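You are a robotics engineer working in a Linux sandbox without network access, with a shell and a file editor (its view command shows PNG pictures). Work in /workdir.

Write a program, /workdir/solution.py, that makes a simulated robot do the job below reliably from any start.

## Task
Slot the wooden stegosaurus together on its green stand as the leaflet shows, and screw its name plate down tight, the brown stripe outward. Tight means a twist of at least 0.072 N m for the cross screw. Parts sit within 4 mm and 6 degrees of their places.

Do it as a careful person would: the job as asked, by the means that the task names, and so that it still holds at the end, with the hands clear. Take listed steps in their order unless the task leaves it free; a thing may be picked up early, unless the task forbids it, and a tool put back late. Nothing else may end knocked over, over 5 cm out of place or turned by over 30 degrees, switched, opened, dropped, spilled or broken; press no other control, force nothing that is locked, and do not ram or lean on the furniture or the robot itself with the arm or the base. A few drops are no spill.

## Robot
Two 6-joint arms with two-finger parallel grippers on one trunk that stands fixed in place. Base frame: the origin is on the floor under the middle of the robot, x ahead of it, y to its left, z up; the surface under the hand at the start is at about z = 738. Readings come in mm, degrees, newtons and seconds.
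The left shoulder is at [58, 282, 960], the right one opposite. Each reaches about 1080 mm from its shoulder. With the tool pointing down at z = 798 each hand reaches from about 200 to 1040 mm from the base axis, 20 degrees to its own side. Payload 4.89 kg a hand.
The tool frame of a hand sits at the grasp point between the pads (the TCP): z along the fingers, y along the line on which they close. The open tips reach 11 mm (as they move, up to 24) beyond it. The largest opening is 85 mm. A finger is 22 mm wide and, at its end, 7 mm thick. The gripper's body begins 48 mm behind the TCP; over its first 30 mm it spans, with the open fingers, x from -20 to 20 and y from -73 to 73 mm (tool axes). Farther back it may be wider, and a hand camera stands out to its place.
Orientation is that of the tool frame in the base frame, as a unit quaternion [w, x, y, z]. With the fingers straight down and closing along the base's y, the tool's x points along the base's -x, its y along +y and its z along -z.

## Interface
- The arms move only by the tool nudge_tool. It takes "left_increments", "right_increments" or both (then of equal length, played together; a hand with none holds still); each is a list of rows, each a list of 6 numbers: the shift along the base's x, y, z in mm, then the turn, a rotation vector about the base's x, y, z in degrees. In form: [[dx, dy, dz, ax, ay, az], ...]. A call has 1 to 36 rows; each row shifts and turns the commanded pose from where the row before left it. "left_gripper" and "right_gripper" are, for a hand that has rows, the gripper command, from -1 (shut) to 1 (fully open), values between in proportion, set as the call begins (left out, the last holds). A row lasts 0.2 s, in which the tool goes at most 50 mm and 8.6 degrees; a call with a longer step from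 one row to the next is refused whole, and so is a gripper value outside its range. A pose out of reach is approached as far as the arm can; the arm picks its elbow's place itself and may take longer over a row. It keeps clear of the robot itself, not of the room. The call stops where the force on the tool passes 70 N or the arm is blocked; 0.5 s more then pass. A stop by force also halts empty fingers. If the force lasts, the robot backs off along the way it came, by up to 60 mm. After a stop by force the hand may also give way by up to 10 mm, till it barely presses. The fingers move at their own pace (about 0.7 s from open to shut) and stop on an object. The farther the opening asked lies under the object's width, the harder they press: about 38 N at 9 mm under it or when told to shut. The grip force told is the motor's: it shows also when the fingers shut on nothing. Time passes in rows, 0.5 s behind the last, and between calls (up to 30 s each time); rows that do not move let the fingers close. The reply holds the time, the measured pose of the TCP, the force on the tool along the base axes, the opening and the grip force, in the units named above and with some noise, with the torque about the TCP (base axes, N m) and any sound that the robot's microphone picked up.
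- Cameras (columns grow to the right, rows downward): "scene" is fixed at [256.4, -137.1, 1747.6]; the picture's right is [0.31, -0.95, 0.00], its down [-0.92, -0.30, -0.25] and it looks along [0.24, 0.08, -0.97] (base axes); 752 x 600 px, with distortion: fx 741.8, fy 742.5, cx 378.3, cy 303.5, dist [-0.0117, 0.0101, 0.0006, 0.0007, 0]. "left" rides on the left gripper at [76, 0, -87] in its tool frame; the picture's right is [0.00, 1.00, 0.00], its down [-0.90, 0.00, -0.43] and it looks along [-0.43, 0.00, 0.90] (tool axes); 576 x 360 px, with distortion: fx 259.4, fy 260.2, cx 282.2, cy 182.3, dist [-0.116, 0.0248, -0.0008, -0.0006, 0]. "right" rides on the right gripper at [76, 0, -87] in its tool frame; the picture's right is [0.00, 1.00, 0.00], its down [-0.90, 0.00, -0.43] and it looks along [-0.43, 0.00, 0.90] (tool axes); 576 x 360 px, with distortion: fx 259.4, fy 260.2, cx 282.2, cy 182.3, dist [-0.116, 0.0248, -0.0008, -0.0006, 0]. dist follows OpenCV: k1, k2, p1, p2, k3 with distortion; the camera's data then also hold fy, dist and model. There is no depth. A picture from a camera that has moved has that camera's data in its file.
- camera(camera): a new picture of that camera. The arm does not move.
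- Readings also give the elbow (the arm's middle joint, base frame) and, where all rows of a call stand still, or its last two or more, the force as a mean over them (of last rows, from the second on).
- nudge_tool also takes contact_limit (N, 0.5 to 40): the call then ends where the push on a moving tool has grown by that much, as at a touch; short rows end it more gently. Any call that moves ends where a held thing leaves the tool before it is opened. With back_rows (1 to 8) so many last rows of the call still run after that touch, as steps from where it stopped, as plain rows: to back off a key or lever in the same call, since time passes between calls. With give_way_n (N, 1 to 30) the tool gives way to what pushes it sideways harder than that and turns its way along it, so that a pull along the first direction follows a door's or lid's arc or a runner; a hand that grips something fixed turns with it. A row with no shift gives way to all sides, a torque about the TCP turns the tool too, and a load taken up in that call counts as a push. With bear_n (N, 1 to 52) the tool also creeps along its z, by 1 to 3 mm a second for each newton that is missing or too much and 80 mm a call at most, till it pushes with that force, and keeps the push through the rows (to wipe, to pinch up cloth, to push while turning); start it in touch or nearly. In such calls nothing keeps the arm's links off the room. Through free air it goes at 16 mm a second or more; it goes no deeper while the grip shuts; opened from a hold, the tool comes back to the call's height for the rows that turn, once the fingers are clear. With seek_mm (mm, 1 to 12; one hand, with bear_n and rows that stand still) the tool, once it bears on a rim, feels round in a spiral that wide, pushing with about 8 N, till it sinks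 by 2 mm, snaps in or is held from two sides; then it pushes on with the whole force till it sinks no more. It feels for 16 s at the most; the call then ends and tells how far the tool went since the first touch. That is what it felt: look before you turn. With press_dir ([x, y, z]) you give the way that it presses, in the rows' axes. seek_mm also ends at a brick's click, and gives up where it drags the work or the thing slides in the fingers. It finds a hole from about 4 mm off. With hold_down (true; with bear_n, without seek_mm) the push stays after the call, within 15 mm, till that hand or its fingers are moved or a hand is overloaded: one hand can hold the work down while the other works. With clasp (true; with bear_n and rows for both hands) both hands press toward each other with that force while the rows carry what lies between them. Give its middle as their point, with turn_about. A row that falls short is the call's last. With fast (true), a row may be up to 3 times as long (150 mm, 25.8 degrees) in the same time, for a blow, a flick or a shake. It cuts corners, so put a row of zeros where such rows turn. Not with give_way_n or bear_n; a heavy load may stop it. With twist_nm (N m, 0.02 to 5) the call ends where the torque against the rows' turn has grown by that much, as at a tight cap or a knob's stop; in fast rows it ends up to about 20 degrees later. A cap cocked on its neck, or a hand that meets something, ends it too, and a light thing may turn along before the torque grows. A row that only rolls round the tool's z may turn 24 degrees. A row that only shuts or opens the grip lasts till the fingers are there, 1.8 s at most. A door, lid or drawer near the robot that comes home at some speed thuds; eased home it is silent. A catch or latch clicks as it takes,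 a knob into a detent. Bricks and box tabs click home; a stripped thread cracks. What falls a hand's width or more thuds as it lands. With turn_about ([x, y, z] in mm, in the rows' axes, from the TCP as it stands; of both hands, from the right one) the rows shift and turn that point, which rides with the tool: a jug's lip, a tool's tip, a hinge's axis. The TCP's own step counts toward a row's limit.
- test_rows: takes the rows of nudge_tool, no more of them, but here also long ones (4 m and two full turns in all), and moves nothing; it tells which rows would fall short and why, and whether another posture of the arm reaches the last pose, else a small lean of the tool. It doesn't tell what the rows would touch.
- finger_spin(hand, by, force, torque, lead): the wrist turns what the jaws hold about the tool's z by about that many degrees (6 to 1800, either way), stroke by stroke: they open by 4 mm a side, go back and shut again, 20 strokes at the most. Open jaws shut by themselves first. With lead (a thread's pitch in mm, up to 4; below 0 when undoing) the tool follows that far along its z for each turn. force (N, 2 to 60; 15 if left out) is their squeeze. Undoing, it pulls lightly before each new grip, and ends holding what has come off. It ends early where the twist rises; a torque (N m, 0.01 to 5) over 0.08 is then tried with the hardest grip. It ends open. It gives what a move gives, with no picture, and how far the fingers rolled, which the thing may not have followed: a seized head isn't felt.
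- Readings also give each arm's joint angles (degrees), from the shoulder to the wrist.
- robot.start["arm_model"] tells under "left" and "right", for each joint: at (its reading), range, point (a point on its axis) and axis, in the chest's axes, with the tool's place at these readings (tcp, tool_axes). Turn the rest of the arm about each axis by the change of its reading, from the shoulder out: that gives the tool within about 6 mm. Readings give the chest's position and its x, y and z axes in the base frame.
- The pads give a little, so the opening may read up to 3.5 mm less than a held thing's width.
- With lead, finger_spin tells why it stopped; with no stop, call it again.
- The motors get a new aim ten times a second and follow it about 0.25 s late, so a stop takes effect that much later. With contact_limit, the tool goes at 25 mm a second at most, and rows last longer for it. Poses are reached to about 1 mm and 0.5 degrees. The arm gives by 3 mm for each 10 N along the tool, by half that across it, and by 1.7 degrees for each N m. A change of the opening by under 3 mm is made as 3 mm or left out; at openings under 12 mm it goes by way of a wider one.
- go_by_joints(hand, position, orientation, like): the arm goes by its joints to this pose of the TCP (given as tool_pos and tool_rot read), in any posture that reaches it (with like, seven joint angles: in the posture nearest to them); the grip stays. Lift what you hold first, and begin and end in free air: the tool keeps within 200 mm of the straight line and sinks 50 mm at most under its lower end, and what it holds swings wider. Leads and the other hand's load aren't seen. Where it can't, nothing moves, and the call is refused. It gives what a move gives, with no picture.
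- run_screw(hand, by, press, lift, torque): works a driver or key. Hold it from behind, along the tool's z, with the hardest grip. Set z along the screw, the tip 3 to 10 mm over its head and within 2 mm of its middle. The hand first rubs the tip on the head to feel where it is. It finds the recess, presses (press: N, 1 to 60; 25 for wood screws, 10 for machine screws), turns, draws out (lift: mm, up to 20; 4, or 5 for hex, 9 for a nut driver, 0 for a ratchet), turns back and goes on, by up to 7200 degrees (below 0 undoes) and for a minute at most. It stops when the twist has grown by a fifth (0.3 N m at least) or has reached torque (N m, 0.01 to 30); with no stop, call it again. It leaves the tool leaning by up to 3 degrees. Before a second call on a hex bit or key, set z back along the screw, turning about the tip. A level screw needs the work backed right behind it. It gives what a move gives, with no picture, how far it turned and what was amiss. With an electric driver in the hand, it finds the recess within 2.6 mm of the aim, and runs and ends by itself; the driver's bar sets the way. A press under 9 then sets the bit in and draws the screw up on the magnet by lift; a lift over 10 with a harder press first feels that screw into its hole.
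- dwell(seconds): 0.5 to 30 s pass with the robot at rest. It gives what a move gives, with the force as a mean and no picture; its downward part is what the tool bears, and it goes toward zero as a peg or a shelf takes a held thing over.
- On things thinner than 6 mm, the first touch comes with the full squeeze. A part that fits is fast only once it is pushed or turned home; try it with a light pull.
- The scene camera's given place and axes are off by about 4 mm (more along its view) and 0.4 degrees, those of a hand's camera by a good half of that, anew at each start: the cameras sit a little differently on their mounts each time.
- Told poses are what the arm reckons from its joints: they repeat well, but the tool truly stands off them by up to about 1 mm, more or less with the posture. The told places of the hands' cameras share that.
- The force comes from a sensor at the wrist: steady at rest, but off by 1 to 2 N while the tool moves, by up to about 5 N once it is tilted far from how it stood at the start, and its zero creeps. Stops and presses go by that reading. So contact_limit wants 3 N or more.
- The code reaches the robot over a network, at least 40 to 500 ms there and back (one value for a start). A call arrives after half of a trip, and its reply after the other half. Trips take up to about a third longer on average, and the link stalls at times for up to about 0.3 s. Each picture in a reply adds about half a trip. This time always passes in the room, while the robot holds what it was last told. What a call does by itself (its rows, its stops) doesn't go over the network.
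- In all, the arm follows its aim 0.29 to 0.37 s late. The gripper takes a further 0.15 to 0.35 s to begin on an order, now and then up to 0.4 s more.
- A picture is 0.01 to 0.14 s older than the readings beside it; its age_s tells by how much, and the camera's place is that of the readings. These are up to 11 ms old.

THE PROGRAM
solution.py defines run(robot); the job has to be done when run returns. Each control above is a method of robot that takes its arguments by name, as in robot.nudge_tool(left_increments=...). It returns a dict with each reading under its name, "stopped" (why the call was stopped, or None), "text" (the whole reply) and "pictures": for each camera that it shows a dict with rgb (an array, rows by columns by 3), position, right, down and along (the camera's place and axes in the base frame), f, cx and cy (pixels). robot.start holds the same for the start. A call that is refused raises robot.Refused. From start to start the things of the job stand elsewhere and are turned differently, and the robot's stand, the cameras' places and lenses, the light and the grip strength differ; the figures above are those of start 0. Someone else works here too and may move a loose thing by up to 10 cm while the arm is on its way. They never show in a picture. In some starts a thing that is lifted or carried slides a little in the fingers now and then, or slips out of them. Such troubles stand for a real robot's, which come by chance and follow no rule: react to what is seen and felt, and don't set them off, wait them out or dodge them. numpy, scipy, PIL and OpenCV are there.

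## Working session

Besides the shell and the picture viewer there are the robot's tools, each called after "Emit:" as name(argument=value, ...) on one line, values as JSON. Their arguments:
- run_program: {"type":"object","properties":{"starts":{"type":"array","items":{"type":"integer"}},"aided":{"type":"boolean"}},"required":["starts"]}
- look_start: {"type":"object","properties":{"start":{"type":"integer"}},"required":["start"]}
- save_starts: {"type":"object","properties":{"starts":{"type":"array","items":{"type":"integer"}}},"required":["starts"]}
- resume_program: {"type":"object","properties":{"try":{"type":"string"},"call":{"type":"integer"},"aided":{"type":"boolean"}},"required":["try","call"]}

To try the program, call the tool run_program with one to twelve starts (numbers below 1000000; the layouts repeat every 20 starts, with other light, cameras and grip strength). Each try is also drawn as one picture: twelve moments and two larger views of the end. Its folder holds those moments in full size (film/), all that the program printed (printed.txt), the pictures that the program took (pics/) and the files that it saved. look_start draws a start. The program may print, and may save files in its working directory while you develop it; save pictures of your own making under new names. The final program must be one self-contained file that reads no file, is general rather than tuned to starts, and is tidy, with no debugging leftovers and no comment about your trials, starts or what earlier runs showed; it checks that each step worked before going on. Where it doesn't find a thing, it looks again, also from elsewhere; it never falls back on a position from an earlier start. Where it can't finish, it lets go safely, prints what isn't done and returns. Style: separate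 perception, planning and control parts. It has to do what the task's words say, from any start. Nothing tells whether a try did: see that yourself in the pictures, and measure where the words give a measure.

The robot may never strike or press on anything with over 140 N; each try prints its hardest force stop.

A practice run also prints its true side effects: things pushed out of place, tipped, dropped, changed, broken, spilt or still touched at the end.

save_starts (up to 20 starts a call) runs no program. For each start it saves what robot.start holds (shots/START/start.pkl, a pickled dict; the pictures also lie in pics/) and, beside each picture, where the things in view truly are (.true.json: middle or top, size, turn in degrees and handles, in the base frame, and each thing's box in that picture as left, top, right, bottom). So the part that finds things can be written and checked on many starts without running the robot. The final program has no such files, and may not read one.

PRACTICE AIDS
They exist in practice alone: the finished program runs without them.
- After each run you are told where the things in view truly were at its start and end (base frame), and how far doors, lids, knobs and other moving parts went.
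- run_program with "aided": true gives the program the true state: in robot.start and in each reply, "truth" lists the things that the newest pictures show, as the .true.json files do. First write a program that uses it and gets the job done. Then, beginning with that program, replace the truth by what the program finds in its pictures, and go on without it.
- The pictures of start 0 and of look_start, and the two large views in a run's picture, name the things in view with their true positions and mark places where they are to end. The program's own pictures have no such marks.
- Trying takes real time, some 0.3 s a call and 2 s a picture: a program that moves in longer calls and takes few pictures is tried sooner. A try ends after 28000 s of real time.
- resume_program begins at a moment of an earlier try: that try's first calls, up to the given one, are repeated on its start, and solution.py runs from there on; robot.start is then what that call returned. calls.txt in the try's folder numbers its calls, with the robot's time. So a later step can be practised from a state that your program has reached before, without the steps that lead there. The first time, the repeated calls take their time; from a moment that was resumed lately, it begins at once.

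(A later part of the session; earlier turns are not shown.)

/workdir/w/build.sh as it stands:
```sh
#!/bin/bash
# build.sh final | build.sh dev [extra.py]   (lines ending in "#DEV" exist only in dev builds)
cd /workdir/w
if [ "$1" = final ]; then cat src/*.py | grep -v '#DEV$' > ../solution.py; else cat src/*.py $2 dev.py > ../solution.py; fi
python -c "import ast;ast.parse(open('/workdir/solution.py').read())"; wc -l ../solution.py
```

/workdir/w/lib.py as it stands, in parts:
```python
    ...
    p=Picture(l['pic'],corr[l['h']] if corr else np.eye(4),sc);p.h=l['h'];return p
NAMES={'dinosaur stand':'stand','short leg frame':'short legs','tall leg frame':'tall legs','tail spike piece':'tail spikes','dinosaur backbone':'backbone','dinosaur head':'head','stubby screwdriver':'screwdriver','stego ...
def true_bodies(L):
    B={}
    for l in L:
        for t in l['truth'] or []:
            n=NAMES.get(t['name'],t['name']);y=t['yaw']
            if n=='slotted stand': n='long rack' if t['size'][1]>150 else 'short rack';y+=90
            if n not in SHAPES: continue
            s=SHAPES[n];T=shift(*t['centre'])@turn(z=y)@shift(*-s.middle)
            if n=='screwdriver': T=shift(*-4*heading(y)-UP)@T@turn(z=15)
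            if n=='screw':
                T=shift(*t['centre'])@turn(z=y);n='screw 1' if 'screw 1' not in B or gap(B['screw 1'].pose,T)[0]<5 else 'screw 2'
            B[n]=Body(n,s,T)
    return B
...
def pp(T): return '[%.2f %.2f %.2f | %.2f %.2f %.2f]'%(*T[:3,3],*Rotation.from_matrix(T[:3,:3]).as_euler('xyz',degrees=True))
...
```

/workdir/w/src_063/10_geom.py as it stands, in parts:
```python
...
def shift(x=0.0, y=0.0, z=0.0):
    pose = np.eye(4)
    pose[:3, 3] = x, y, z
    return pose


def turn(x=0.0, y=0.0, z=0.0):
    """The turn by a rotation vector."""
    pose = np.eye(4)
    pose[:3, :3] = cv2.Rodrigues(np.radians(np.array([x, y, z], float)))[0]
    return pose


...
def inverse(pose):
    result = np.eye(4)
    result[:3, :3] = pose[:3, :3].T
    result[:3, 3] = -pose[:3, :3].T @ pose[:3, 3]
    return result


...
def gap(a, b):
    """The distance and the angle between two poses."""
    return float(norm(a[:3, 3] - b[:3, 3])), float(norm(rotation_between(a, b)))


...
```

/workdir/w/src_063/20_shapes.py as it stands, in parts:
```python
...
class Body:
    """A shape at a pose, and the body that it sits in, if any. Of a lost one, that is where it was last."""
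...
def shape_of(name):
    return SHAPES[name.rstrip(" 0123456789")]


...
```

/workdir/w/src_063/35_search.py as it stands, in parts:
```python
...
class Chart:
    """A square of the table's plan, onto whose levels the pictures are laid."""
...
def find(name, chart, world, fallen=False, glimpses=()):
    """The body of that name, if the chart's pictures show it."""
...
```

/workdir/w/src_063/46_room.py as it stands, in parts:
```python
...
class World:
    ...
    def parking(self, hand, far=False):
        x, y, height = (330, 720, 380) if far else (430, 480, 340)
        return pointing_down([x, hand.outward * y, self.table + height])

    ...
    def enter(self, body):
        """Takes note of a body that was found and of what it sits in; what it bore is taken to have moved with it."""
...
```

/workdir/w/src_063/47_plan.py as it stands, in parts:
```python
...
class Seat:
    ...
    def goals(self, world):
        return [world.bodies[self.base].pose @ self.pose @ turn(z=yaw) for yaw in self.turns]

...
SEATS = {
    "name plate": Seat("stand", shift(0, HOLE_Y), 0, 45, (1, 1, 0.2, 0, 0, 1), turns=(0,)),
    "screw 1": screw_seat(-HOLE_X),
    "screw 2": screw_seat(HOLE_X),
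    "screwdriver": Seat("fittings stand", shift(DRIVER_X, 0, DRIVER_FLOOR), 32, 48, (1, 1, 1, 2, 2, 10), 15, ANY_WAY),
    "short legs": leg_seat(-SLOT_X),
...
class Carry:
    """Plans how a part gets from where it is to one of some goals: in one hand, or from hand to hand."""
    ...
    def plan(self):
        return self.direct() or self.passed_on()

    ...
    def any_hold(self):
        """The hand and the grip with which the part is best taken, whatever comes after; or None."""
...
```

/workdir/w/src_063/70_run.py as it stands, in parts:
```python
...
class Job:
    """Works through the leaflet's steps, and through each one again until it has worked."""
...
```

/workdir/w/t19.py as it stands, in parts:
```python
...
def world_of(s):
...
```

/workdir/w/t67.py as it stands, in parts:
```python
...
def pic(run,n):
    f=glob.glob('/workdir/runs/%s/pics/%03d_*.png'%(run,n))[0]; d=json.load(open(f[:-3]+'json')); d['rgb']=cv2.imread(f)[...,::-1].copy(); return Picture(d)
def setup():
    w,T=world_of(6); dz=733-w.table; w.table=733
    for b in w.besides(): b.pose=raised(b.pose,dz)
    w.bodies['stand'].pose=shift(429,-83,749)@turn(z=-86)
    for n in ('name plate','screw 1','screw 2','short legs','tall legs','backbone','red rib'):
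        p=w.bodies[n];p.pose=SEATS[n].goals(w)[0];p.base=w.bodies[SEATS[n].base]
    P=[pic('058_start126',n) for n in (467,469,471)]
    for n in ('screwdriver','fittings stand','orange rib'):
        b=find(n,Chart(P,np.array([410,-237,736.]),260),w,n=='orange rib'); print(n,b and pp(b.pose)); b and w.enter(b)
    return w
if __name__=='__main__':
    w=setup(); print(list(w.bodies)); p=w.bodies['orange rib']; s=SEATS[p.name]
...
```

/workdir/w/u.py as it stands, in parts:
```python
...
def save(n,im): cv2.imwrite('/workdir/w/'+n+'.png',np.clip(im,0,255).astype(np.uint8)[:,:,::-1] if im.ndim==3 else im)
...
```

Emit:
save_starts(starts=[142])

```text
shots/142: start.pkl, pics/000_scene.true.json, pics/000_right.true.json, pics/000_left.true.json
```

```bash
cd /workdir/w; export OMP_NUM_THREADS=1 OPENBLAS_NUM_THREADS=1; cat lib.py | head -30; cat > t71.py <<'E'
from t67 import *
def setup():
    w,T=world_of(142)
    for n,b in w.bodies.items(): print(n,pp(b.pose))
    w.bodies['stand'].pose=shift(457,-186,w.table+16)@turn(z=-88)
    for n in ('name plate','screw 1','screw 2','short legs','tall legs','backbone',*Job.RIBS):
        p=w.bodies.setdefault(n,Body(n,shape_of(n),None));p.pose=SEATS[n].goals(w)[0];p.base=w.bodies[SEATS[n].base]
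    for h in w.hands: h.pose=w.parking(h)
    return w
if __name__=='__main__':
    w=setup(); p=w.bodies['tail spikes']; s=SEATS[p.name]
    P=[pic('063_start142',n) for n in (765,767,789)]
    b=find('short rack',Chart(P,np.array([470,-330,w.table+3.]),200),w,False); print(pp(b.pose))
    for k in range(2):
        c=Carry(w,p,s.goals(w),s.rise); print(pp(inverse(w.bodies['stand'].pose)@p.pose))
        print('take',[(h.side[0],round(g.cost,1)) for h,g in c.options if c.taking(h,g)<np.inf])
        print('put',len([(h.side[0],round(g.cost,1)) for h,g in c.options if c.putting(h,g)[0]<np.inf]))
        print(c.plan(), c.any_hold())
        if gap(b.pose,w.bodies['short rack'].pose)[1]>90: b.pose=b.pose@turn(z=180)
        w.enter(b)
E
./build.sh dev; python t71.py; ./build.sh final
```

```text
import glob as _g
from u import *
for _f in sorted(_g.glob('/workdir/w/src/*.py')): exec(compile(open(_f).read(),_f,'exec'))
np.set_printoptions(precision=2,suppress=True,linewidth=170)
def mkpic(l,corr=None):
    sc=[];corr=corr or l.get('corr')
    for h in('left','right'):
        T=tool(l,h);B=hand_blocks(float(np.clip(round(l['st'][h+'_width']),0,85)))
        if h==l['h']:B=B[:-3]
        sc+=[(b.moved(T),(.4 if i<2 else 2) if h==l['h'] else (.8 if i<2 else 2.5)) for i,b in enumerate(B)]
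    p=Picture(l['pic'],corr[l['h']] if corr else np.eye(4),sc);p.h=l['h'];return p
NAMES={'dinosaur stand':'stand','short leg frame':'short legs','tall leg frame':'tall legs','tail spike piece':'tail spikes','dinosaur backbone':'backbone','dinosaur head':'head','stubby screwdriver':'screwdriver','stegosaurus leaflet':'leaflet','cross screw':'screw'}
def true_bodies(L):
    B={}
    for l in L:
        for t in l['truth'] or []:
            n=NAMES.get(t['name'],t['name']);y=t['yaw']
            if n=='slotted stand': n='long rack' if t['size'][1]>150 else 'short rack';y+=90
            if n not in SHAPES: continue
            s=SHAPES[n];T=shift(*t['centre'])@turn(z=y)@shift(*-s.middle)
            if n=='screwdriver': T=shift(*-4*heading(y)-UP)@T@turn(z=15)
            if n=='screw':
                T=shift(*t['centre'])@turn(z=y);n='screw 1' if 'screw 1' not in B or gap(B['screw 1'].pose,T)[0]<5 else 'screw 2'
            B[n]=Body(n,s,T)
    return B
def note(*a): pass
S14=['014_start%d'%s for s in(21,23,24,28,29,31,33,35,37,38)]
def overlay(p,bodies,others=(),k=3,pad=12,maxw=760):
    tr=traces_of(bodies,[p],{*bodies,*others},3)
    if not tr: return np.zeros((10,10,3),np.uint8)
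3438 ../solution.py
stand [470.00 -174.00 757.00 | 0.00 0.00 -86.00]
short legs [497.00 -341.00 745.00 | 0.00 0.00 -4.00]
tall legs [509.00 91.00 744.60 | 0.00 0.00 -33.00]
red rib [432.00 141.00 745.00 | 0.00 0.00 -33.00]
orange rib [451.00 -338.00 745.00 | 0.00 0.00 -4.00]
yellow rib [470.00 116.00 744.50 | 0.00 0.00 -33.00]
blue rib [393.00 166.00 745.00 | 0.00 0.00 -33.00]
tail spikes [405.00 -335.00 745.00 | 0.00 0.00 -4.00]
backbone [635.88 -183.63 753.23 | 0.00 0.00 -98.00]
head [579.00 -79.00 740.50 | 0.00 0.00 -101.00]
name plate [356.00 -174.00 761.00 | 0.00 0.00 -94.00]
screw 1 [596.67 -42.91 742.64 | 0.00 -78.00 -62.00]
screw 2 [442.91 -47.78 742.64 | -0.00 -78.00 -60.00]
leaflet [707.15 -151.38 741.31 | 0.00 0.00 -88.00]
backbone rest [636.00 -184.00 740.50 | 0.00 0.00 -98.00]
[510.03 -328.89 740.65 | 0.00 0.00 -177.12]
[147.09 -57.17 -12.00 | 0.00 0.00 84.00]
take [('l', np.float64(0.0)), ('r', np.float64(0.0)), ('l', np.float64(0.0)), ('r', np.float64(0.0)), ('l', np.float64(0.8)), ('r', np.float64(0.8)), ('l', np.float64(0.8)), ('r', np.float64(0.8)), ('r', np.float64(0.8)), ('r', np.float64(0.8)), ('l', np.float64(1.6)), ('r', np.float64(1.6)), ('l', np.float64(1.6)), ('r', np.float64(1.6)), ('r', np.float64(1.6)), ('r', np.float64(1.6)), ('r', np.float64(2.4)), ('r', np.float64(2.4)), ('l', np.float64(2.7)), ('r', np.float64(2.7)), ('l', np.float64(2.7)), ('r', np.float64(2.7)), ('l', np.float64(2.7)), ('r', np.float64(2.7)), ('l', np.float64(2.7)), ('r', np.float64(2.7)), ('r', np.float64(3.1)), ('r', np.float64(3.1)), ('l', np.float64(3.4)), ('r', np.float64(3.4)), ('l', np.float64(3.4)), ('r', np.float64(3.4)), ('r', np.float64(3.4)), ('r', np.float64(3.4)), ('l', np.float64(3.5)), ('r', np.float64(3.5)), ('l', np.float64(3.5)), ('r', np.float64(3.5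)), ('r', np.float64(3.5)), ('r', np.float64(3.5)), ('l', np.float64(3.5)), ('r', np.float64(3.5)), ('l', np.float64(3.5)), ('r', np.float64(3.5)), ('r', np.float64(3.5)), ('r', np.float64(3.5)), ('l', np.float64(4.2)), ('r', np.float64(4.2)), ('l', np.float64(4.2)), ('r', np.float64(4.2)), ('r', np.float64(4.2)), ('r', np.float64(4.2)), ('l', np.float64(4.2)), ('r', np.float64(4.2)), ('l', np.float64(4.2)), ('r', np.float64(4.2)), ('r', np.float64(4.2)), ('r', np.float64(4.2)), ('r', np.float64(4.3)), ('r', np.float64(4.3)), ('l', np.float64(4.3)), ('r', np.float64(4.3)), ('l', np.float64(4.3)), ('r', np.float64(4.3)), ('r', np.float64(4.3)), ('r', np.float64(4.3)), ('r', np.float64(5.0)), ('r', np.float64(5.0)), ('l', np.float64(5.0)), ('r', np.float64(5.0)), ('l', np.float64(5.0)), ('r', np.float64(5.0)), ('r', np.float64(5.0)), ('r', np.float64(5.0)), ('r', np.float64(5.1)), ('r', np.float64(5.1)), ('r', np.float64(5.1)), ('r', np.float64(5.1)), ('r', np.float64(5.8)), ('r', np.float64(5.8)), ('r', np.float64(5.8)), ('r', np.float64(5.8)), ('r', np.float64(5.8)), ('r', np.float64(5.8)), ('l', np.float64(5.8)), ('r', np.float64(5.8)), ('l', np.float64(5.8)), ('r', np.float64(5.8)), ('r', np.float64(5.8)), ('r', np.float64(5.8)), ('r', np.float64(6.4)), ('r', np.float64(6.4)), ('r', np.float64(6.4)), ('r', np.float64(6.4))]
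put 146
[<lib.Stage object at 0x7f66e1f38910>] (<lib.Hand object at 0x7f66e1f38190>, <lib.Grip object at 0x7f66e28b5e50>)
3319 ../solution.pyTraceback (most recent call last):
  File "/workdir/w/t71.py", line 19, in <module>
    if gap(b.pose,w.bodies['short rack'].pose)[1]>90: b.pose=b.pose@turn(z=180)
                  ~~~~~~~~^^^^^^^^^^^^^^
KeyError: 'short rack'
```

```bash
cd /workdir/w; cat > m2.py <<'E'
import sys,glob
from PIL import Image, ImageDraw
cols=int(sys.argv[1]); run=sys.argv[2]; ims=[]
for n in sys.argv[3:]:
    f=glob.glob(f'../runs/{run}/pics/{int(n):03d}_*.png')[0]
    im=Image.open(f).convert('RGB').resize((384,240)); ImageDraw.Draw(im).text((4,4),f.split('/')[-1],fill=(255,255,0)); ims.append(im)
rows=-(-len(ims)//cols); S=Image.new('RGB',(384*cols,240*rows))
for i,im in enumerate(ims): S.paste(im,(384*(i%cols),240*(i//cols)))
S.save('a.png')
E
python m2.py 5 063_start142 077 089 092 100 104 109 117 124 132 139 147 154 161 171 195 206 227 242 267 280 311 338 356 370 374
```

```text
(no output)
```

View /workdir/w/a.png

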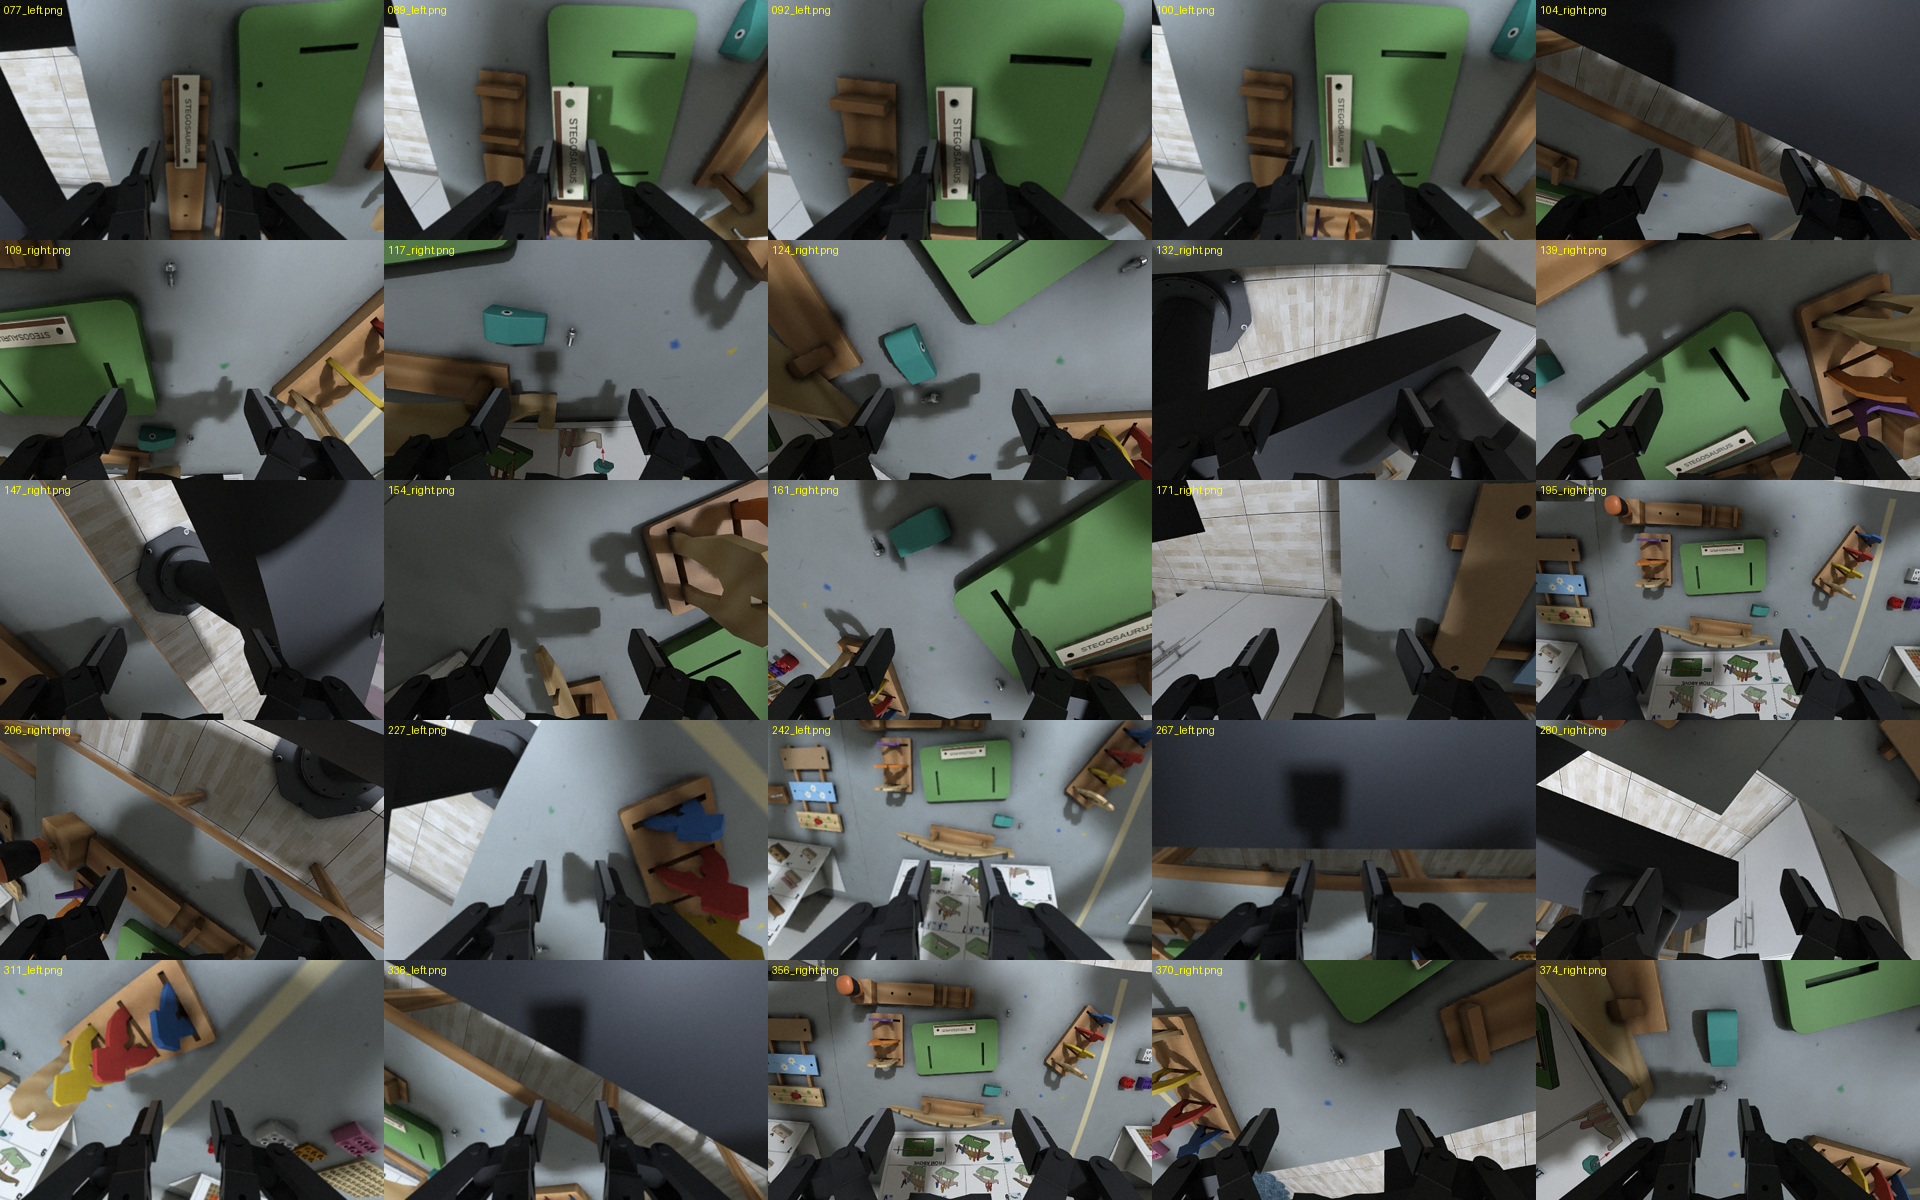

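```bash
cd /workdir/w; grep -n "^def \|^class " src/35_search.py; sed -n '/^def glints/,/^def is_filled/p' src/35_search.py; sed -n '/^class Camera/,/^def /p' src/30_vision.py; ls t*.py | tr '\n' ' '; grep -l glints t*.py
```

```text
12:class Chart:
137:def best_pictures(body, pictures, others, count):
145:def prominence(screw, pictures, others):
168:def evidence(body, pictures, others):
181:def likeliest(name, guesses, pictures, others, spread=(3, 3, 0.5, 0, 0, 4), rounds=1):
196:def is_possible(body, others):
203:def overlap(body, other):
212:def distinct(shape, poses):
222:def stripe_contrast(plate, pictures, others):
232:def is_filled(name, plate, pictures):
243:def right_way_round(plate, pictures, others):
253:def green_patches(pictures, level):
265:def weighted_median(values, weights):
272:def table_marks(pictures, points, bodies):
295:def glints(pictures, middle, span, bodies, thorough):
314:def peaks(score, points, least):
324:def blots(pictures, body, bodies):
343:def lying_screw(place, yaw):
348:def resting_poses(name, level, fallen):
358:def hints(name, world):
379:def twins(body):
386:def could_lean(body, pictures, others, table):
396:def find(name, chart, world, fallen=False, glimpses=()):
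427:def find_stand(picture, near, table):
439:def calibrate(stand, pictures, height_spread):
453:def finger_offset(hand, pictures):
464:def refit(body, pictures, world):
474:def find_screw(name, place, pictures, others):
486:def fit_hold(hand, pictures, world):
504:def fit_root(root, own, watching, world):
521:def fit_play(part, pictures, world):
539:def sight_in(hand, own, watching, root, loose, world):
549:def follow_sway(backbone, before, after, world):
563:def sight_offer(giver, own, taking, world):
def glints(pictures, middle, span, bodies, thorough):
    """The places of small, rough, colourless things on the bare table, the clearest first."""
    cell = 1.5
    ticks = np.arange(-span, span, cell)
    points = np.dstack([*np.meshgrid(ticks, ticks), np.zeros((len(ticks),) * 2)]) + middle
    rough, unlike, coloured, seen = table_marks(pictures, points, bodies)

    def around(plan, blur, radius=0, percentile=50):
        plan = cv2.GaussianBlur(plan, (0, 0), blur / cell)
        steps = {tuple(np.int32(np.round(heading(angle)[:2] * radius / cell))) for angle in range(0, 360, 20)}
        return np.percentile([np.roll(plan, step, (0, 1)) for step in steps], percentile, axis=0)

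    score = np.maximum(np.minimum(around(rough, 2.5), 4.5) - around(rough * (seen > 0), 1.5, 17, 80), 0)
    score *= np.minimum(around(unlike, 3), 0.3) / (1 + 3 * around(unlike * (seen > 0), 1, 14, 80))
    score *= ramp(np.maximum(around(coloured, 2), around(coloured * (seen > 0), 1, 14, 80)), 0.2, 0.1)
    views, margin = (2, 5) if thorough else (3, 13)
    return peaks(score * (cv2.erode(seen, cv2.getStructuringElement(cv2.MORPH_ELLIPSE, (margin, margin))) >= views), points, 0.15)


def peaks(score, points, least):
    """The points of a grid at which a score has its highest peaks."""
    places = []
    while len(places) < 12 and score.max() > least:
        column, row = cv2.minMaxLoc(score)[3]
        places.append(points[row, column])
        cv2.circle(score, (column, row), 9, 0, -1)
    return places


def blots(pictures, body, bodies):
    """The places of small grey things on the broad tops of a coloured body."""
    places = []
    for block in (block for block in body.shape.blocks if (block.high - block.low)[:2].min() > 30):
        x, y = np.meshgrid(*[np.arange(low + 3, high - 3, 1.5) for low, high in zip(block.low[:2], block.high[:2])])
        points = apply(body.pose @ block.pose, np.dstack([x, y, np.full_like(x, block.high[2] + LYING_HEIGHT)]))
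        votes, seen = np.zeros(x.shape), np.full(x.shape, 0.5)
        for picture in pictures:
            shown = picture.shows(points.reshape(-1, 3), bodies).reshape(x.shape)
            if shown.sum() > 100:
                rgb = sample(picture.rgb, picture.project(points))
                grey, coloured = rgb.mean(2), np.ptp(rgb, axis=2) / (rgb.max(2) + 15)
                votes += shown * ramp(coloured / (np.median(coloured[shown]) + 0.01), 0.7, 0.4) * ramp(grey / (np.median(grey[shown]) + 1), 0.25, 0.5)
                seen += shown
        score = np.float32(votes / seen)
        places += peaks(cv2.GaussianBlur(score, (0, 0), 1.5) - cv2.GaussianBlur(score, (0, 0), 6), points, 0.25)
    return places


def lying_screw(place, yaw):
    """The pose of a screw that lies on the table with its middle at this place and its tip that way."""
    return shift(*place) @ turn(z=yaw) @ turn(y=-78) @ shift(z=-SCREW_LENGTH / 2)


def resting_poses(name, level, fallen):
    """The poses, but for place and yaw, in which a thing is set out on the table, or lies on a level after a fall."""
    if not fallen:
        heights = {"stand": STAND_HEIGHT, "backbone": REST_FLOOR, "screwdriver": DRIVER_FLOOR, "name plate": PLATE_SHELF}
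        return [shift(z=level + heights.get(name, RACK_FLOOR * (name in RACKED)))]
    turns = {"backbone": [turn(x=90), turn(x=-90)], "head": [turn(), turn(x=90), turn(x=-90), turn(y=90), turn(y=203)],
             "screwdriver": [turn(y=80)], "name plate": [turn(), turn(x=180)]}.get(name, [turn(y=90)])
    return [shift(z=level - apply(pose, shape_of(name).points)[:, 2].min()) @ pose for pose in turns]


def hints(name, world):
    """Where a thing is likely to be, given its seat and the holders and the held things that are known."""
    def slots(rack):
        return RACK_PITCH * (np.arange(len(RACKS[rack])) - (len(RACKS[rack]) - 1) / 2)

    offsets = {}
    if name in RACKS:
        offsets = {part: [shift(x, 0, -RACK_FLOOR) for x in slots(name)] for part in RACKS[name]}
    elif name in RACKED:
        offsets = {rack: [shift(x, 0, RACK_FLOOR) for x in slots(rack)] for rack in RACKS}
    elif name == "backbone rest":
        offsets = {"backbone": [shift(z=-REST_FLOOR)]}
    elif name == "fittings stand":
        offsets = {"screwdriver": [turn(z=yaw) @ shift(-DRIVER_X, 0, -DRIVER_FLOOR) for yaw in range(0, 360, 8)]}
    elif name == "name plate":
        offsets = {"fittings stand": [shift(PLATE_X, 0, PLATE_SHELF) @ turn(z=yaw) for yaw in (0, 180)]}
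    if name in SEATS and SEATS[name].is_ready(world):
        offsets[SEATS[name].base] = [raised(SEATS[name].pose, share * SEATS[name].bite) for share in (0, 0.5, 1)]
    return [world.bodies[other].pose @ offset for other in offsets if other in world.bodies for offset in offsets[other]]


def twins(body):
    """The body's pose, and those in which it is turned end for end or upside down on the same spot."""
    centre = body.shape.faces.mean(0)
    axes = np.linalg.svd(body.shape.faces - centre, full_matrices=False)[2]
    return distinct(body.shape, [body.pose] + [body.pose @ about(centre, turn(*180 * axis)) for axis in axes])


def could_lean(body, pictures, others, table):
    """Whether something bears the body up, nothing else takes up its room, and two pictures show much of it."""
    gaps = [block.distance(apply(inverse(other.pose), body.cloud)) for other in others for block in other.shape.blocks]
    near = cdist(body.cloud[::3], np.vstack([other.cloud for other in others])).min(1) < 5
    height = body.cloud[:, 2].min() - table
    borne = -3 < height and min(height, np.min(gaps)) < 4
    printed = any(other.name == "leaflet" and np.median(other.shape.blocks[0].moved(other.pose).distance(body.cloud)) < 12 for other in others)
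    return borne and near.mean() < 0.3 and not printed and sum(p.shows(body.cloud[::3], others).mean() > 0.45 for p in pictures) > 1


def find(name, chart, world, fallen=False, glimpses=()):
    """The body of that name, if the chart's pictures show it."""
    shape, others = shape_of(name), world.besides(*world.group(world.bodies[name]) if name in world.bodies else ())
    guesses = sorted(hints(name, world), key=lambda pose: -chart.fill(shape, pose))
    best, most = likeliest(name, [*glimpses, *distinct(shape, guesses[:16])[:6]], chart.pictures, others)
    sway = min(7, 450 / shape.radius)
    flat, aslant = (3, 3, 0.5, 0, 0, 4), (3, 3, 4, sway, sway, min(5, sway))
    falls = [(world.table + height, True, spread) for spread in (flat, aslant) for height in (0, STAND_HEIGHT)]
    for level, lying, spread in [(world.table, False, flat)] + falls * fallen:
        for rest in resting_poses(name, level, lying):
            if most < SURE:
                body, score = likeliest(name, distinct(shape, chart.guesses(shape, rest, 8))[:5], chart.pictures, others, spread)
                best, most = (body, score) if score > most else (best, most)
    for guesses in (lambda: distinct(shape, chart.tumbles(shape, world.table, others, 16))[:8], lambda: twins(best) if best else []):
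        for pose in guesses() if fallen and most < CLEAR else ():
            body, score = likeliest(name, [pose], chart.pictures, others, aslant, rounds=2)
            note("tumbled", name, score, most, body and body.pose) if score > LIKELY else 0 #DEV
            if score > max(most, LIKELY) + 0.05 and could_lean(body, chart.pictures, others, world.table):
                best, most = body, score
    if name == "screwdriver" and best:
        best, most = likeliest(name, [best.pose @ turn(z=yaw) for yaw in range(0, 180, 15)], chart.pictures, others)
    if name == "name plate" and best and fallen:
        ways = [about(shape.middle, turn(x=roll) @ turn(z=yaw)) for roll, yaw in itertools.product((0, 180), repeat=2)]
        best, most = likeliest(name, [best.pose @ shift(x) @ way for way in ways for x in range(-18, 19, 6)], chart.pictures, others)
    note("find", name, most, best and best.pose) #DEV
    if name == "name plate" and best:
        best.pose = right_way_round(best, chart.pictures, others)
    blank = name == "name plate" and best and best.pose[2, 2] < 0
    return best if most > (SURE if blank else LIKELY) else None


def find_stand(picture, near, table):
    """The stand in a picture from a camera that isn't calibrated yet, over a table of uncertain height."""
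    guesses = Chart([picture], near, 300).guesses(SHAPES["stand"], shift(z=table + STAND_HEIGHT), 4)
    stand, _ = likeliest("stand", guesses, [picture], [], (4, 4, 12, 0, 0, 3))
    if stand:
        stand, score = likeliest("stand", [stand.pose, stand.pose @ turn(z=180)], [picture], [], (3, 3, 6, 0, 0, 2))
        note("stand", score, stand.pose) #DEV
        if score > LIKELY:
            return stand
    return None


def calibrate(stand, pictures, height_spread):
    """Fits the stand and the mount of the camera that took the pictures; gives the mount's correction, or None."""
    mount = Freedom(pictures, (2, 2, 3, 0.3, 0.3, 0.3), separately=True)
    fit = Fit([stand], pictures, [Freedom([stand], (3, 3, height_spread, 0, 0, 2)), mount]).search().refine((4, 3, 2, 1.5, 1))
    turned = Body("stand", stand.shape, stand.pose @ turn(z=180))
    if agreement(turned, pictures) > agreement(stand, pictures):
        stand.pose = turned.pose
    fit.refine((1, 0.8, 0.8))
    note("calibrated", stand.pose, inverse(pictures[0].told) @ pictures[0].pose, np.array([agreement(stand, [p]) for p in pictures])) #DEV
    if min(agreement(stand, [picture]) for picture in pictures) < LIKELY:
        return None
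    return inverse(pictures[0].told) @ pictures[0].pose


def finger_offset(hand, pictures):
    """How far the open fingers stand aside from their told place, as the hand's own pictures have it."""
    offsets = []
    for picture in map(copy.copy, pictures):
        told, picture.screens = picture.told @ inverse(hand.mount), []
        tips = Body("tips", finger_tips(FULL_OPENING), told)
        Fit([tips], [picture], [Freedom([tips], (1, 1, 1, 0, 0, 0))]).search().refine()
        offsets.append((inverse(told) @ tips.pose)[1, 3])
    return shift(y=np.median(offsets))


def refit(body, pictures, world):
    """Fits a body anew near where it was, first along with what it sits in, and gives the evidence for it."""
    others, level = world.besides(), inverse(body.pose) @ shift(*body.middle)
    sway = 90 / body.shape.radius
    together = Freedom(dict.fromkeys([body, *world.group(body.root)]), (1.5, 1.5, 0.3, 0, 0, sway), level)
    Fit(list(dict.fromkeys([body, body.root])), pictures, [together], others).search().refine()
    Fit([body], pictures, [Freedom([body], (0.7, 0.7, 0.3, 0.5, 0.5, sway / 3), level)], others).refine()
    return evidence(body, pictures, others)


def find_screw(name, place, pictures, others):
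    """The screw that lies, or stands on its head, at about this place, if close pictures show one."""
    screw, score = None, 0.0
    for aside in [0, *(5 * heading(angle) for angle in range(0, 360, 60))]:
        if score < CLEAR + 0.1:
            guesses = [lying_screw(place + aside, yaw) for yaw in range(0, 360, 30)]
            guesses.append(raised(shift(*place + aside) @ turn(x=180), SCREW_LENGTH - LYING_HEIGHT))
            screw, score = max((screw, score), likeliest(name, guesses, pictures, others, (2, 2, 0.3, 0, 0, 10)), key=lambda fit: fit[1])
    note("screw", place, score, screw and screw.pose) #DEV
    return screw if score > SURE else None


def fit_hold(hand, pictures, world):
    """Finds how far the load has slid and turned between the pads, and gives the freedom that it has left there."""
    load, others, gripped = hand.load, world.besides(), hand.pose @ hand.gripped
    pads = inverse(hand.gripped) @ shift(z=finger_reach(hand.opening) - 6)
    cant, candidates = 3 if load.name.startswith("screw") else 0, []
    for scale in (0.5, 1.5, 4) if load.shape.colour else (0.5,):
        load.pose = gripped
        slide = Freedom([load], (2 * scale, 0.35, 2 * scale, cant * scale, 4 * scale, 0), pads)
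        Fit([load], pictures, [slide], others).search().search().refine()
        candidates.append((evidence(load, pictures, others) - 0.015 * scale, load.pose))
        if candidates[-1][0] > CLEAR:
            break
    load.pose = max(candidates, key=lambda candidate: candidate[0])[1]
    if not is_near(load.pose, gripped, 2.5, 3):
        hand.gripped = inverse(hand.pose) @ load.pose
    return Freedom([load], (1, 0.3, 1, 0.5 + cant, 2, 0.5), pads)


def fit_root(root, own, watching, world):
    """Fits a body that stands on the table, as a hand's own pictures have it; gives the freedoms left."""
    pictures, group, others = own + watching, world.group(root), world.besides()
    height = resting_poses(root.name, world.table, False)[0][2, 3]
    start, candidates = frame([*root.pose[:2, 3], height], UP, root.pose[:3, 1]), []
    for scale, aside in [(1, (0, 0)), *[(2.5, aside) for aside in spiral(7, 40)]]:
        world.move(root, start @ shift(*aside))
        Fit([root], pictures, [Freedom(group, scale * np.array([2, 2, 0.3, 0, 0, 1]))], others).search().refine((1.5,))
        candidates.append((evidence(root, pictures, others) - 0.03 * bool(candidates), root.pose))
        if candidates[-1][0] > (SURE + CLEAR) / 2:
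            break
    world.move(root, max(candidates, key=lambda candidate: candidate[0])[1])
    freedoms = [Freedom(group, (1.5, 1.5, 1, 0.2, 0.2, 0.7))] + [Freedom([p], (1, 1, 1, 0.3, 0.3, 0.3)) for p in watching]
    Fit([root], pictures, freedoms, others).refine((2, 1.2))
    return freedoms


def fit_play(part, pictures, world):
    """Fits a part within the play that it has in its seat, be it home or not, and gives that freedom."""
    seat, group, others = SEATS[part.name], world.group(part), world.besides()
    play, home = Freedom(group, seat.play, shift(z=seat.joint)), seat.nearest(world, part)
    starts = [home, part.pose] + [raised(home, height) for height in np.arange(3, seat.bite + 1, 3)]
    if part.name == "backbone":
        starts += [home @ about((side * SLOT_X, 0, seat.joint), turn(y=side * angle)) for angle in (1.5, 3, 5) for side in (1, -1)]
    candidates = []
    for pose in starts:
        world.move(part, pose)
        Fit([part], pictures, [play], others).search().refine((1.2,))
        candidates.append((evidence(part, pictures, others) - 0.025 * bool(candidates), part.pose))
        if candidates[-1][0] > CLEAR:
            break
    world.move(part, max(candidates, key=lambda candidate: candidate[0])[1])
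    return play


def sight_in(hand, own, watching, root, loose, world):
    """Fits what the hand holds, the body that it is bound for and some loose parts on that, all in one."""
    freedoms = fit_root(root, own, watching, world)
    freedoms.append(fit_hold(hand, own + watching, world))
    freedoms += [fit_play(part, own + watching, world) for part in loose]
    Fit([hand.load, root, *loose], own + watching, freedoms, world.besides()).refine((1.2, 0.8, 0.7))
    note("  sighted", inverse(hand.pose @ hand.hold) @ hand.load.pose, np.array([evidence(b, [p], world.besides()) for b in (hand.load, root, *loose) for p in own + watching]), *[inverse(SEATS[b.name].nearest(world, b)) @ b.pose for b in loose]) #DEV
    hand.hold = inverse(hand.pose) @ hand.load.pose


def follow_sway(backbone, before, after, world):
    """Moves the backbone as two pictures from one place show it to have swayed or sunk under a push."""
    group, start, fitted = world.group(backbone), backbone.pose, []
    if SEATS["backbone"].height(world, backbone) > 2:
        fit_play(backbone, [after], world)
        return
    for picture in (before, after):
        for _ in range(2):
            Fit([backbone], [picture], [Freedom(group, (1.6, 0.6, 0, 0, 0, 0))], world.besides()).search().refine()
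        fitted.append(backbone.pose)
    world.move(backbone, start @ inverse(fitted[0]) @ fitted[1])
    note("  swayed", inverse(start) @ fitted[0], inverse(start) @ backbone.pose) #DEV


def sight_offer(giver, own, taking, world):
    """Fits what a hand offers, along with its finger tips, as the picture of the hand that is to take it has them."""
    load, tips = giver.load, Body("tips", finger_tips(giver.opening), giver.pose)
    taking.screens = [(block, margin) for block, margin in taking.screens if block.distance(tips.cloud).min() > margin]
    slide = fit_hold(giver, [own], world)
    stand_off = Freedom([tips, load, own], (1, 1, 1, 0.3, 0.3, 0.3))
    Fit([tips, load], [taking], [stand_off], world.besides()).search().refine((1.5,))
    Fit([tips, load], [own, taking], [slide, stand_off], world.besides()).refine()
    note("  offered", inverse(giver.pose) @ tips.pose, inverse(tips.pose @ giver.hold) @ load.pose, np.array([evidence(b, [p], world.besides()) for b, p in ((load, own), (load, taking), (tips, taking))])) #DEV
class Camera:
    """A lens at a pose, and the robot's own blocks that stand in its view, each with a margin."""

    def __init__(self, data, pose, screens=()):
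        self.pose, self.screens = pose, list(screens)
        self.focal = np.array([data["f"], data.get("fy", data["f"])], float)
        self.centre = np.array([data["cx"], data["cy"]], float)
        self.lens = np.array(data.get("dist", np.zeros(5)), float)
        self.size = np.array(np.shape(data["rgb"])[1::-1])

    @property
    def eye(self):
        return self.pose[:3, 3]

    def project(self, points):
        local = (points - self.eye) @ self.pose[:3, :3]
        depth = np.maximum(local[..., 2], 1.0)
        x, y = np.clip(local[..., 0] / depth, -4, 4), np.clip(local[..., 1] / depth, -4, 4)
        k1, k2, p1, p2, k3 = self.lens
        r = x * x + y * y
        gain = 1 + r * (k1 + r * (k2 + r * k3))
        bent = [x * gain + 2 * p1 * x * y + p2 * (r + 2 * x * x), y * gain + p1 * (r + 2 * y * y) + 2 * p2 * x * y]
        return np.stack(bent, -1) * self.focal + self.centre

    def on_level(self, pixels, z):
        """Where the rays through these pixels meet the level z."""
        matrix = np.array([[self.focal[0], 0, self.centre[0]], [0, self.focal[1], self.centre[1]], [0, 0, 1]])
        flat = cv2.undistortPoints(np.asarray(pixels, float).reshape(-1, 1, 2), matrix, self.lens)[:, 0]
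        rays = np.c_[flat, np.ones(len(flat))] @ self.pose[:3, :3].T
        return self.eye + rays * ((z - self.eye[2]) / np.minimum(rays[:, 2:], -1e-3))

    def shows(self, points, bodies=()):
        """Which points are in the frame and hidden neither by the robot nor by these bodies."""
        pixels = self.project(points)
        seen = np.all((pixels > 3) & (pixels < self.size - 4), axis=1)
        for block, margin in self.screens:
            seen[seen] = ~block.hides(points[seen], self.eye, margin)
        rays = unit(points - self.eye)
        for body in bodies:
            near = seen & (norm(np.cross(rays, body.middle - self.eye)) < body.shape.radius)
            if near.any():
                back = inverse(body.pose)
                local, eye = apply(back, points[near]), apply(back, self.eye)
                seen[near] = ~np.any([block.hides(local, eye) for block in body.shape.blocks], axis=0)
        return seen


class Picture(Camera):
    """What a camera saw, white-balanced."""

    def __init__(self, data, correction=np.eye(4), screens=()):
        self.told = camera_pose(data)
        super().__init__(data, self.told @ correction, screens)
        self.rgb = self._balanced(np.asarray(data["rgb"], np.float32))
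        self._tints = {}

    @staticmethod
    def _balanced(rgb):
        pixels = rgb[::4, ::4].reshape(-1, 3)
        top = pixels.max(1)
        grey = pixels[(top > 50) & (top < 240) & (top - pixels.min(1) < 0.25 * top)]
        if len(grey) < 100:
            return rgb
        cast = np.median(grey / grey.mean(1, keepdims=True), axis=0)
        return rgb * np.float32(130 / np.median(grey) / cast)

    def blank(self, mask, points):
        """Clears the part of a mask that a convex thing with these points covers."""
        rays = points - self.eye
        pixels = self.project(points[rays @ self.pose[:3, 2] > 0.4 * norm(rays)])
        if len(pixels):
            cv2.fillConvexPoly(mask, cv2.convexHull(np.int32(np.round(pixels))), 0)

    def open_view(self):
        """1 for each pixel that the robot doesn't cover."""
        mask = np.ones(self.size[::-1], np.float32)
        for block, _ in self.screens:
            self.blank(mask, block.skin(15))
        return cv2.erode(mask, np.ones((9, 9), np.uint8), borderValue=0)

    def tint(self, colour):
        """For each pixel, from 0 to 1, how well it has this colour."""
        if colour not in self._tints:
            hue, saturation, value = cv2.split(cv2.cvtColor(cv2.GaussianBlur(self.rgb, (0, 0), 0.7), cv2.COLOR_RGB2HSV))
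            first, last, low, high, dim = COLOURS[colour]
            hue = (hue + 30) % 360 - 30
            match = ramp(hue, first - 1.5, first + 1.5) * ramp(hue, last + 1.5, last - 1.5) * ramp(value, 0.8 * dim, 1.2 * dim)
            match *= ramp(saturation, low - 0.05, low + 0.05) * ramp(saturation, high + 0.1, high)
            self._tints = dict(list(self._tints.items())[-2:] + [(colour, match)])
        return self._tints[colour]


class Trace:
    """A body's edges as a picture should show them, and what that picture has across each of them."""

    STEP = 0.5

    def __init__(self, body, picture, others, reach):
        shape, rotation = body.shape, body.pose[:3, :3]
        self.body, self.picture = body, picture
        sight = unit(apply(inverse(body.pose), picture.eye) - shape.points)
        left, right = (sight * shape.left).sum(1), (sight * shape.right).sum(1)
        outline = (left > 0) != (right > 0)
        keep = outline | (shape.sharp & (np.minimum(left, right) > 0.15))
        keep &= np.abs((sight * shape.tangents).sum(1)) < 0.985
        keep[keep] = picture.shows(apply(body.pose, shape.points[keep]), {body, *others})
        self.points = apply(body.pose, shape.points[keep])
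        if not len(self.points):
            return
        self.outline = outline[keep]
        self.pixels = picture.project(self.points)
        along = unit(picture.project(self.points + 0.1 * shape.tangents[keep] @ rotation.T) - self.pixels)
        outward = picture.project(self.points + 0.1 * (shape.left + shape.right)[keep] @ rotation.T) - self.pixels
        self.normals = along[:, ::-1] * (1, -1)
        self.normals[(self.normals * outward).sum(1) < 0] *= -1
        self.offsets = np.arange(-np.ceil(reach), np.ceil(reach) + 0.1, self.STEP)
        self._read(along, self.outline & shape.tinted[keep])

    def _read(self, along, tinted):
        across, along = self.normals[:, None], along[:, None]
        line = self.pixels[:, None] + self.offsets[:, None] * across
        inner, outer = ([sample(self.picture.rgb, line + side * across + k * along) for k in (-1.2, 0, 1.2)]
                        for side in (-0.75, 0.75))
        level = (sum(inner) + sum(outer)).mean(2) / 6 + 40
        self.contrast = norm(sum(outer) - sum(inner)) / 3 / level
        sideways = norm(inner[2] + outer[2] - inner[0] - outer[0]) / 3.2 / level
        clean = np.maximum(self.contrast - sideways, 0)
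        self.merit = clean / (clean + 0.08)
        if self.body.shape.colour:
            tint = self.picture.tint(self.body.shape.colour)
            inside, outside = sample(tint, line - 1.5 * across), sample(tint, line + 1.5 * across)
            self.merit *= np.where(tinted[:, None], 0.5 + 0.8 * inside - 0.35 * outside, 0.8)

    def pull(self):
        """For each sample, the pixels that it moves along its normal for a mm along each base axis."""
        moved = self.picture.project(self.points[:, None] + 0.1 * np.eye(3)) - self.pixels[:, None]
        return 10 * (moved * self.normals[:, None]).sum(2)

    def nearest(self, spread):
        """For each sample, the offset of the best edge near it and that edge's merit."""
        c, rows = self.contrast, np.arange(len(self.points))
        peaks = (c[:, 1:-1] >= c[:, :-2]) & (c[:, 1:-1] > c[:, 2:])
        merit = self.merit[:, 1:-1] * peaks
        best = np.argmax(merit * np.exp(-0.5 * (self.offsets[1:-1] / spread) ** 2), axis=1)
        before, at, after = c[rows, best], c[rows, best + 1], c[rows, best + 2]
        between = np.clip(0.5 * (after - before) / np.maximum(2 * at - before - after, 1e-6), -0.5, 0.5)
        return self.offsets[best + 1] + self.STEP * between, merit[rows, best]


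def traces_of(bodies, pictures, others, reach):
t1.py t10.py t11.py t12.py t13.py t14.py t15.py t16.py t17.py t18.py t19.py t2.py t20.py t21.py t22.py t23.py t24.py t3.py t30.py t31.py t32.py t33.py t34.py t35.py t36.py t37.py t38.py t39.py t4.py t40.py t41.py t42.py t43.py t44.py t45.py t46.py t47.py t48.py t49.py t5.py t50.py t51.py t52.py t53.py t54.py t55.py t56.py t57.py t58.py t59.py t6.py t60.py t61.py t62.py t63.py t64.py t65.py t66.py t67.py t68.py t69.py t7.py t70.py t71.py t8.py t9.py tr.py t10.py
t35.py
t41.py
```

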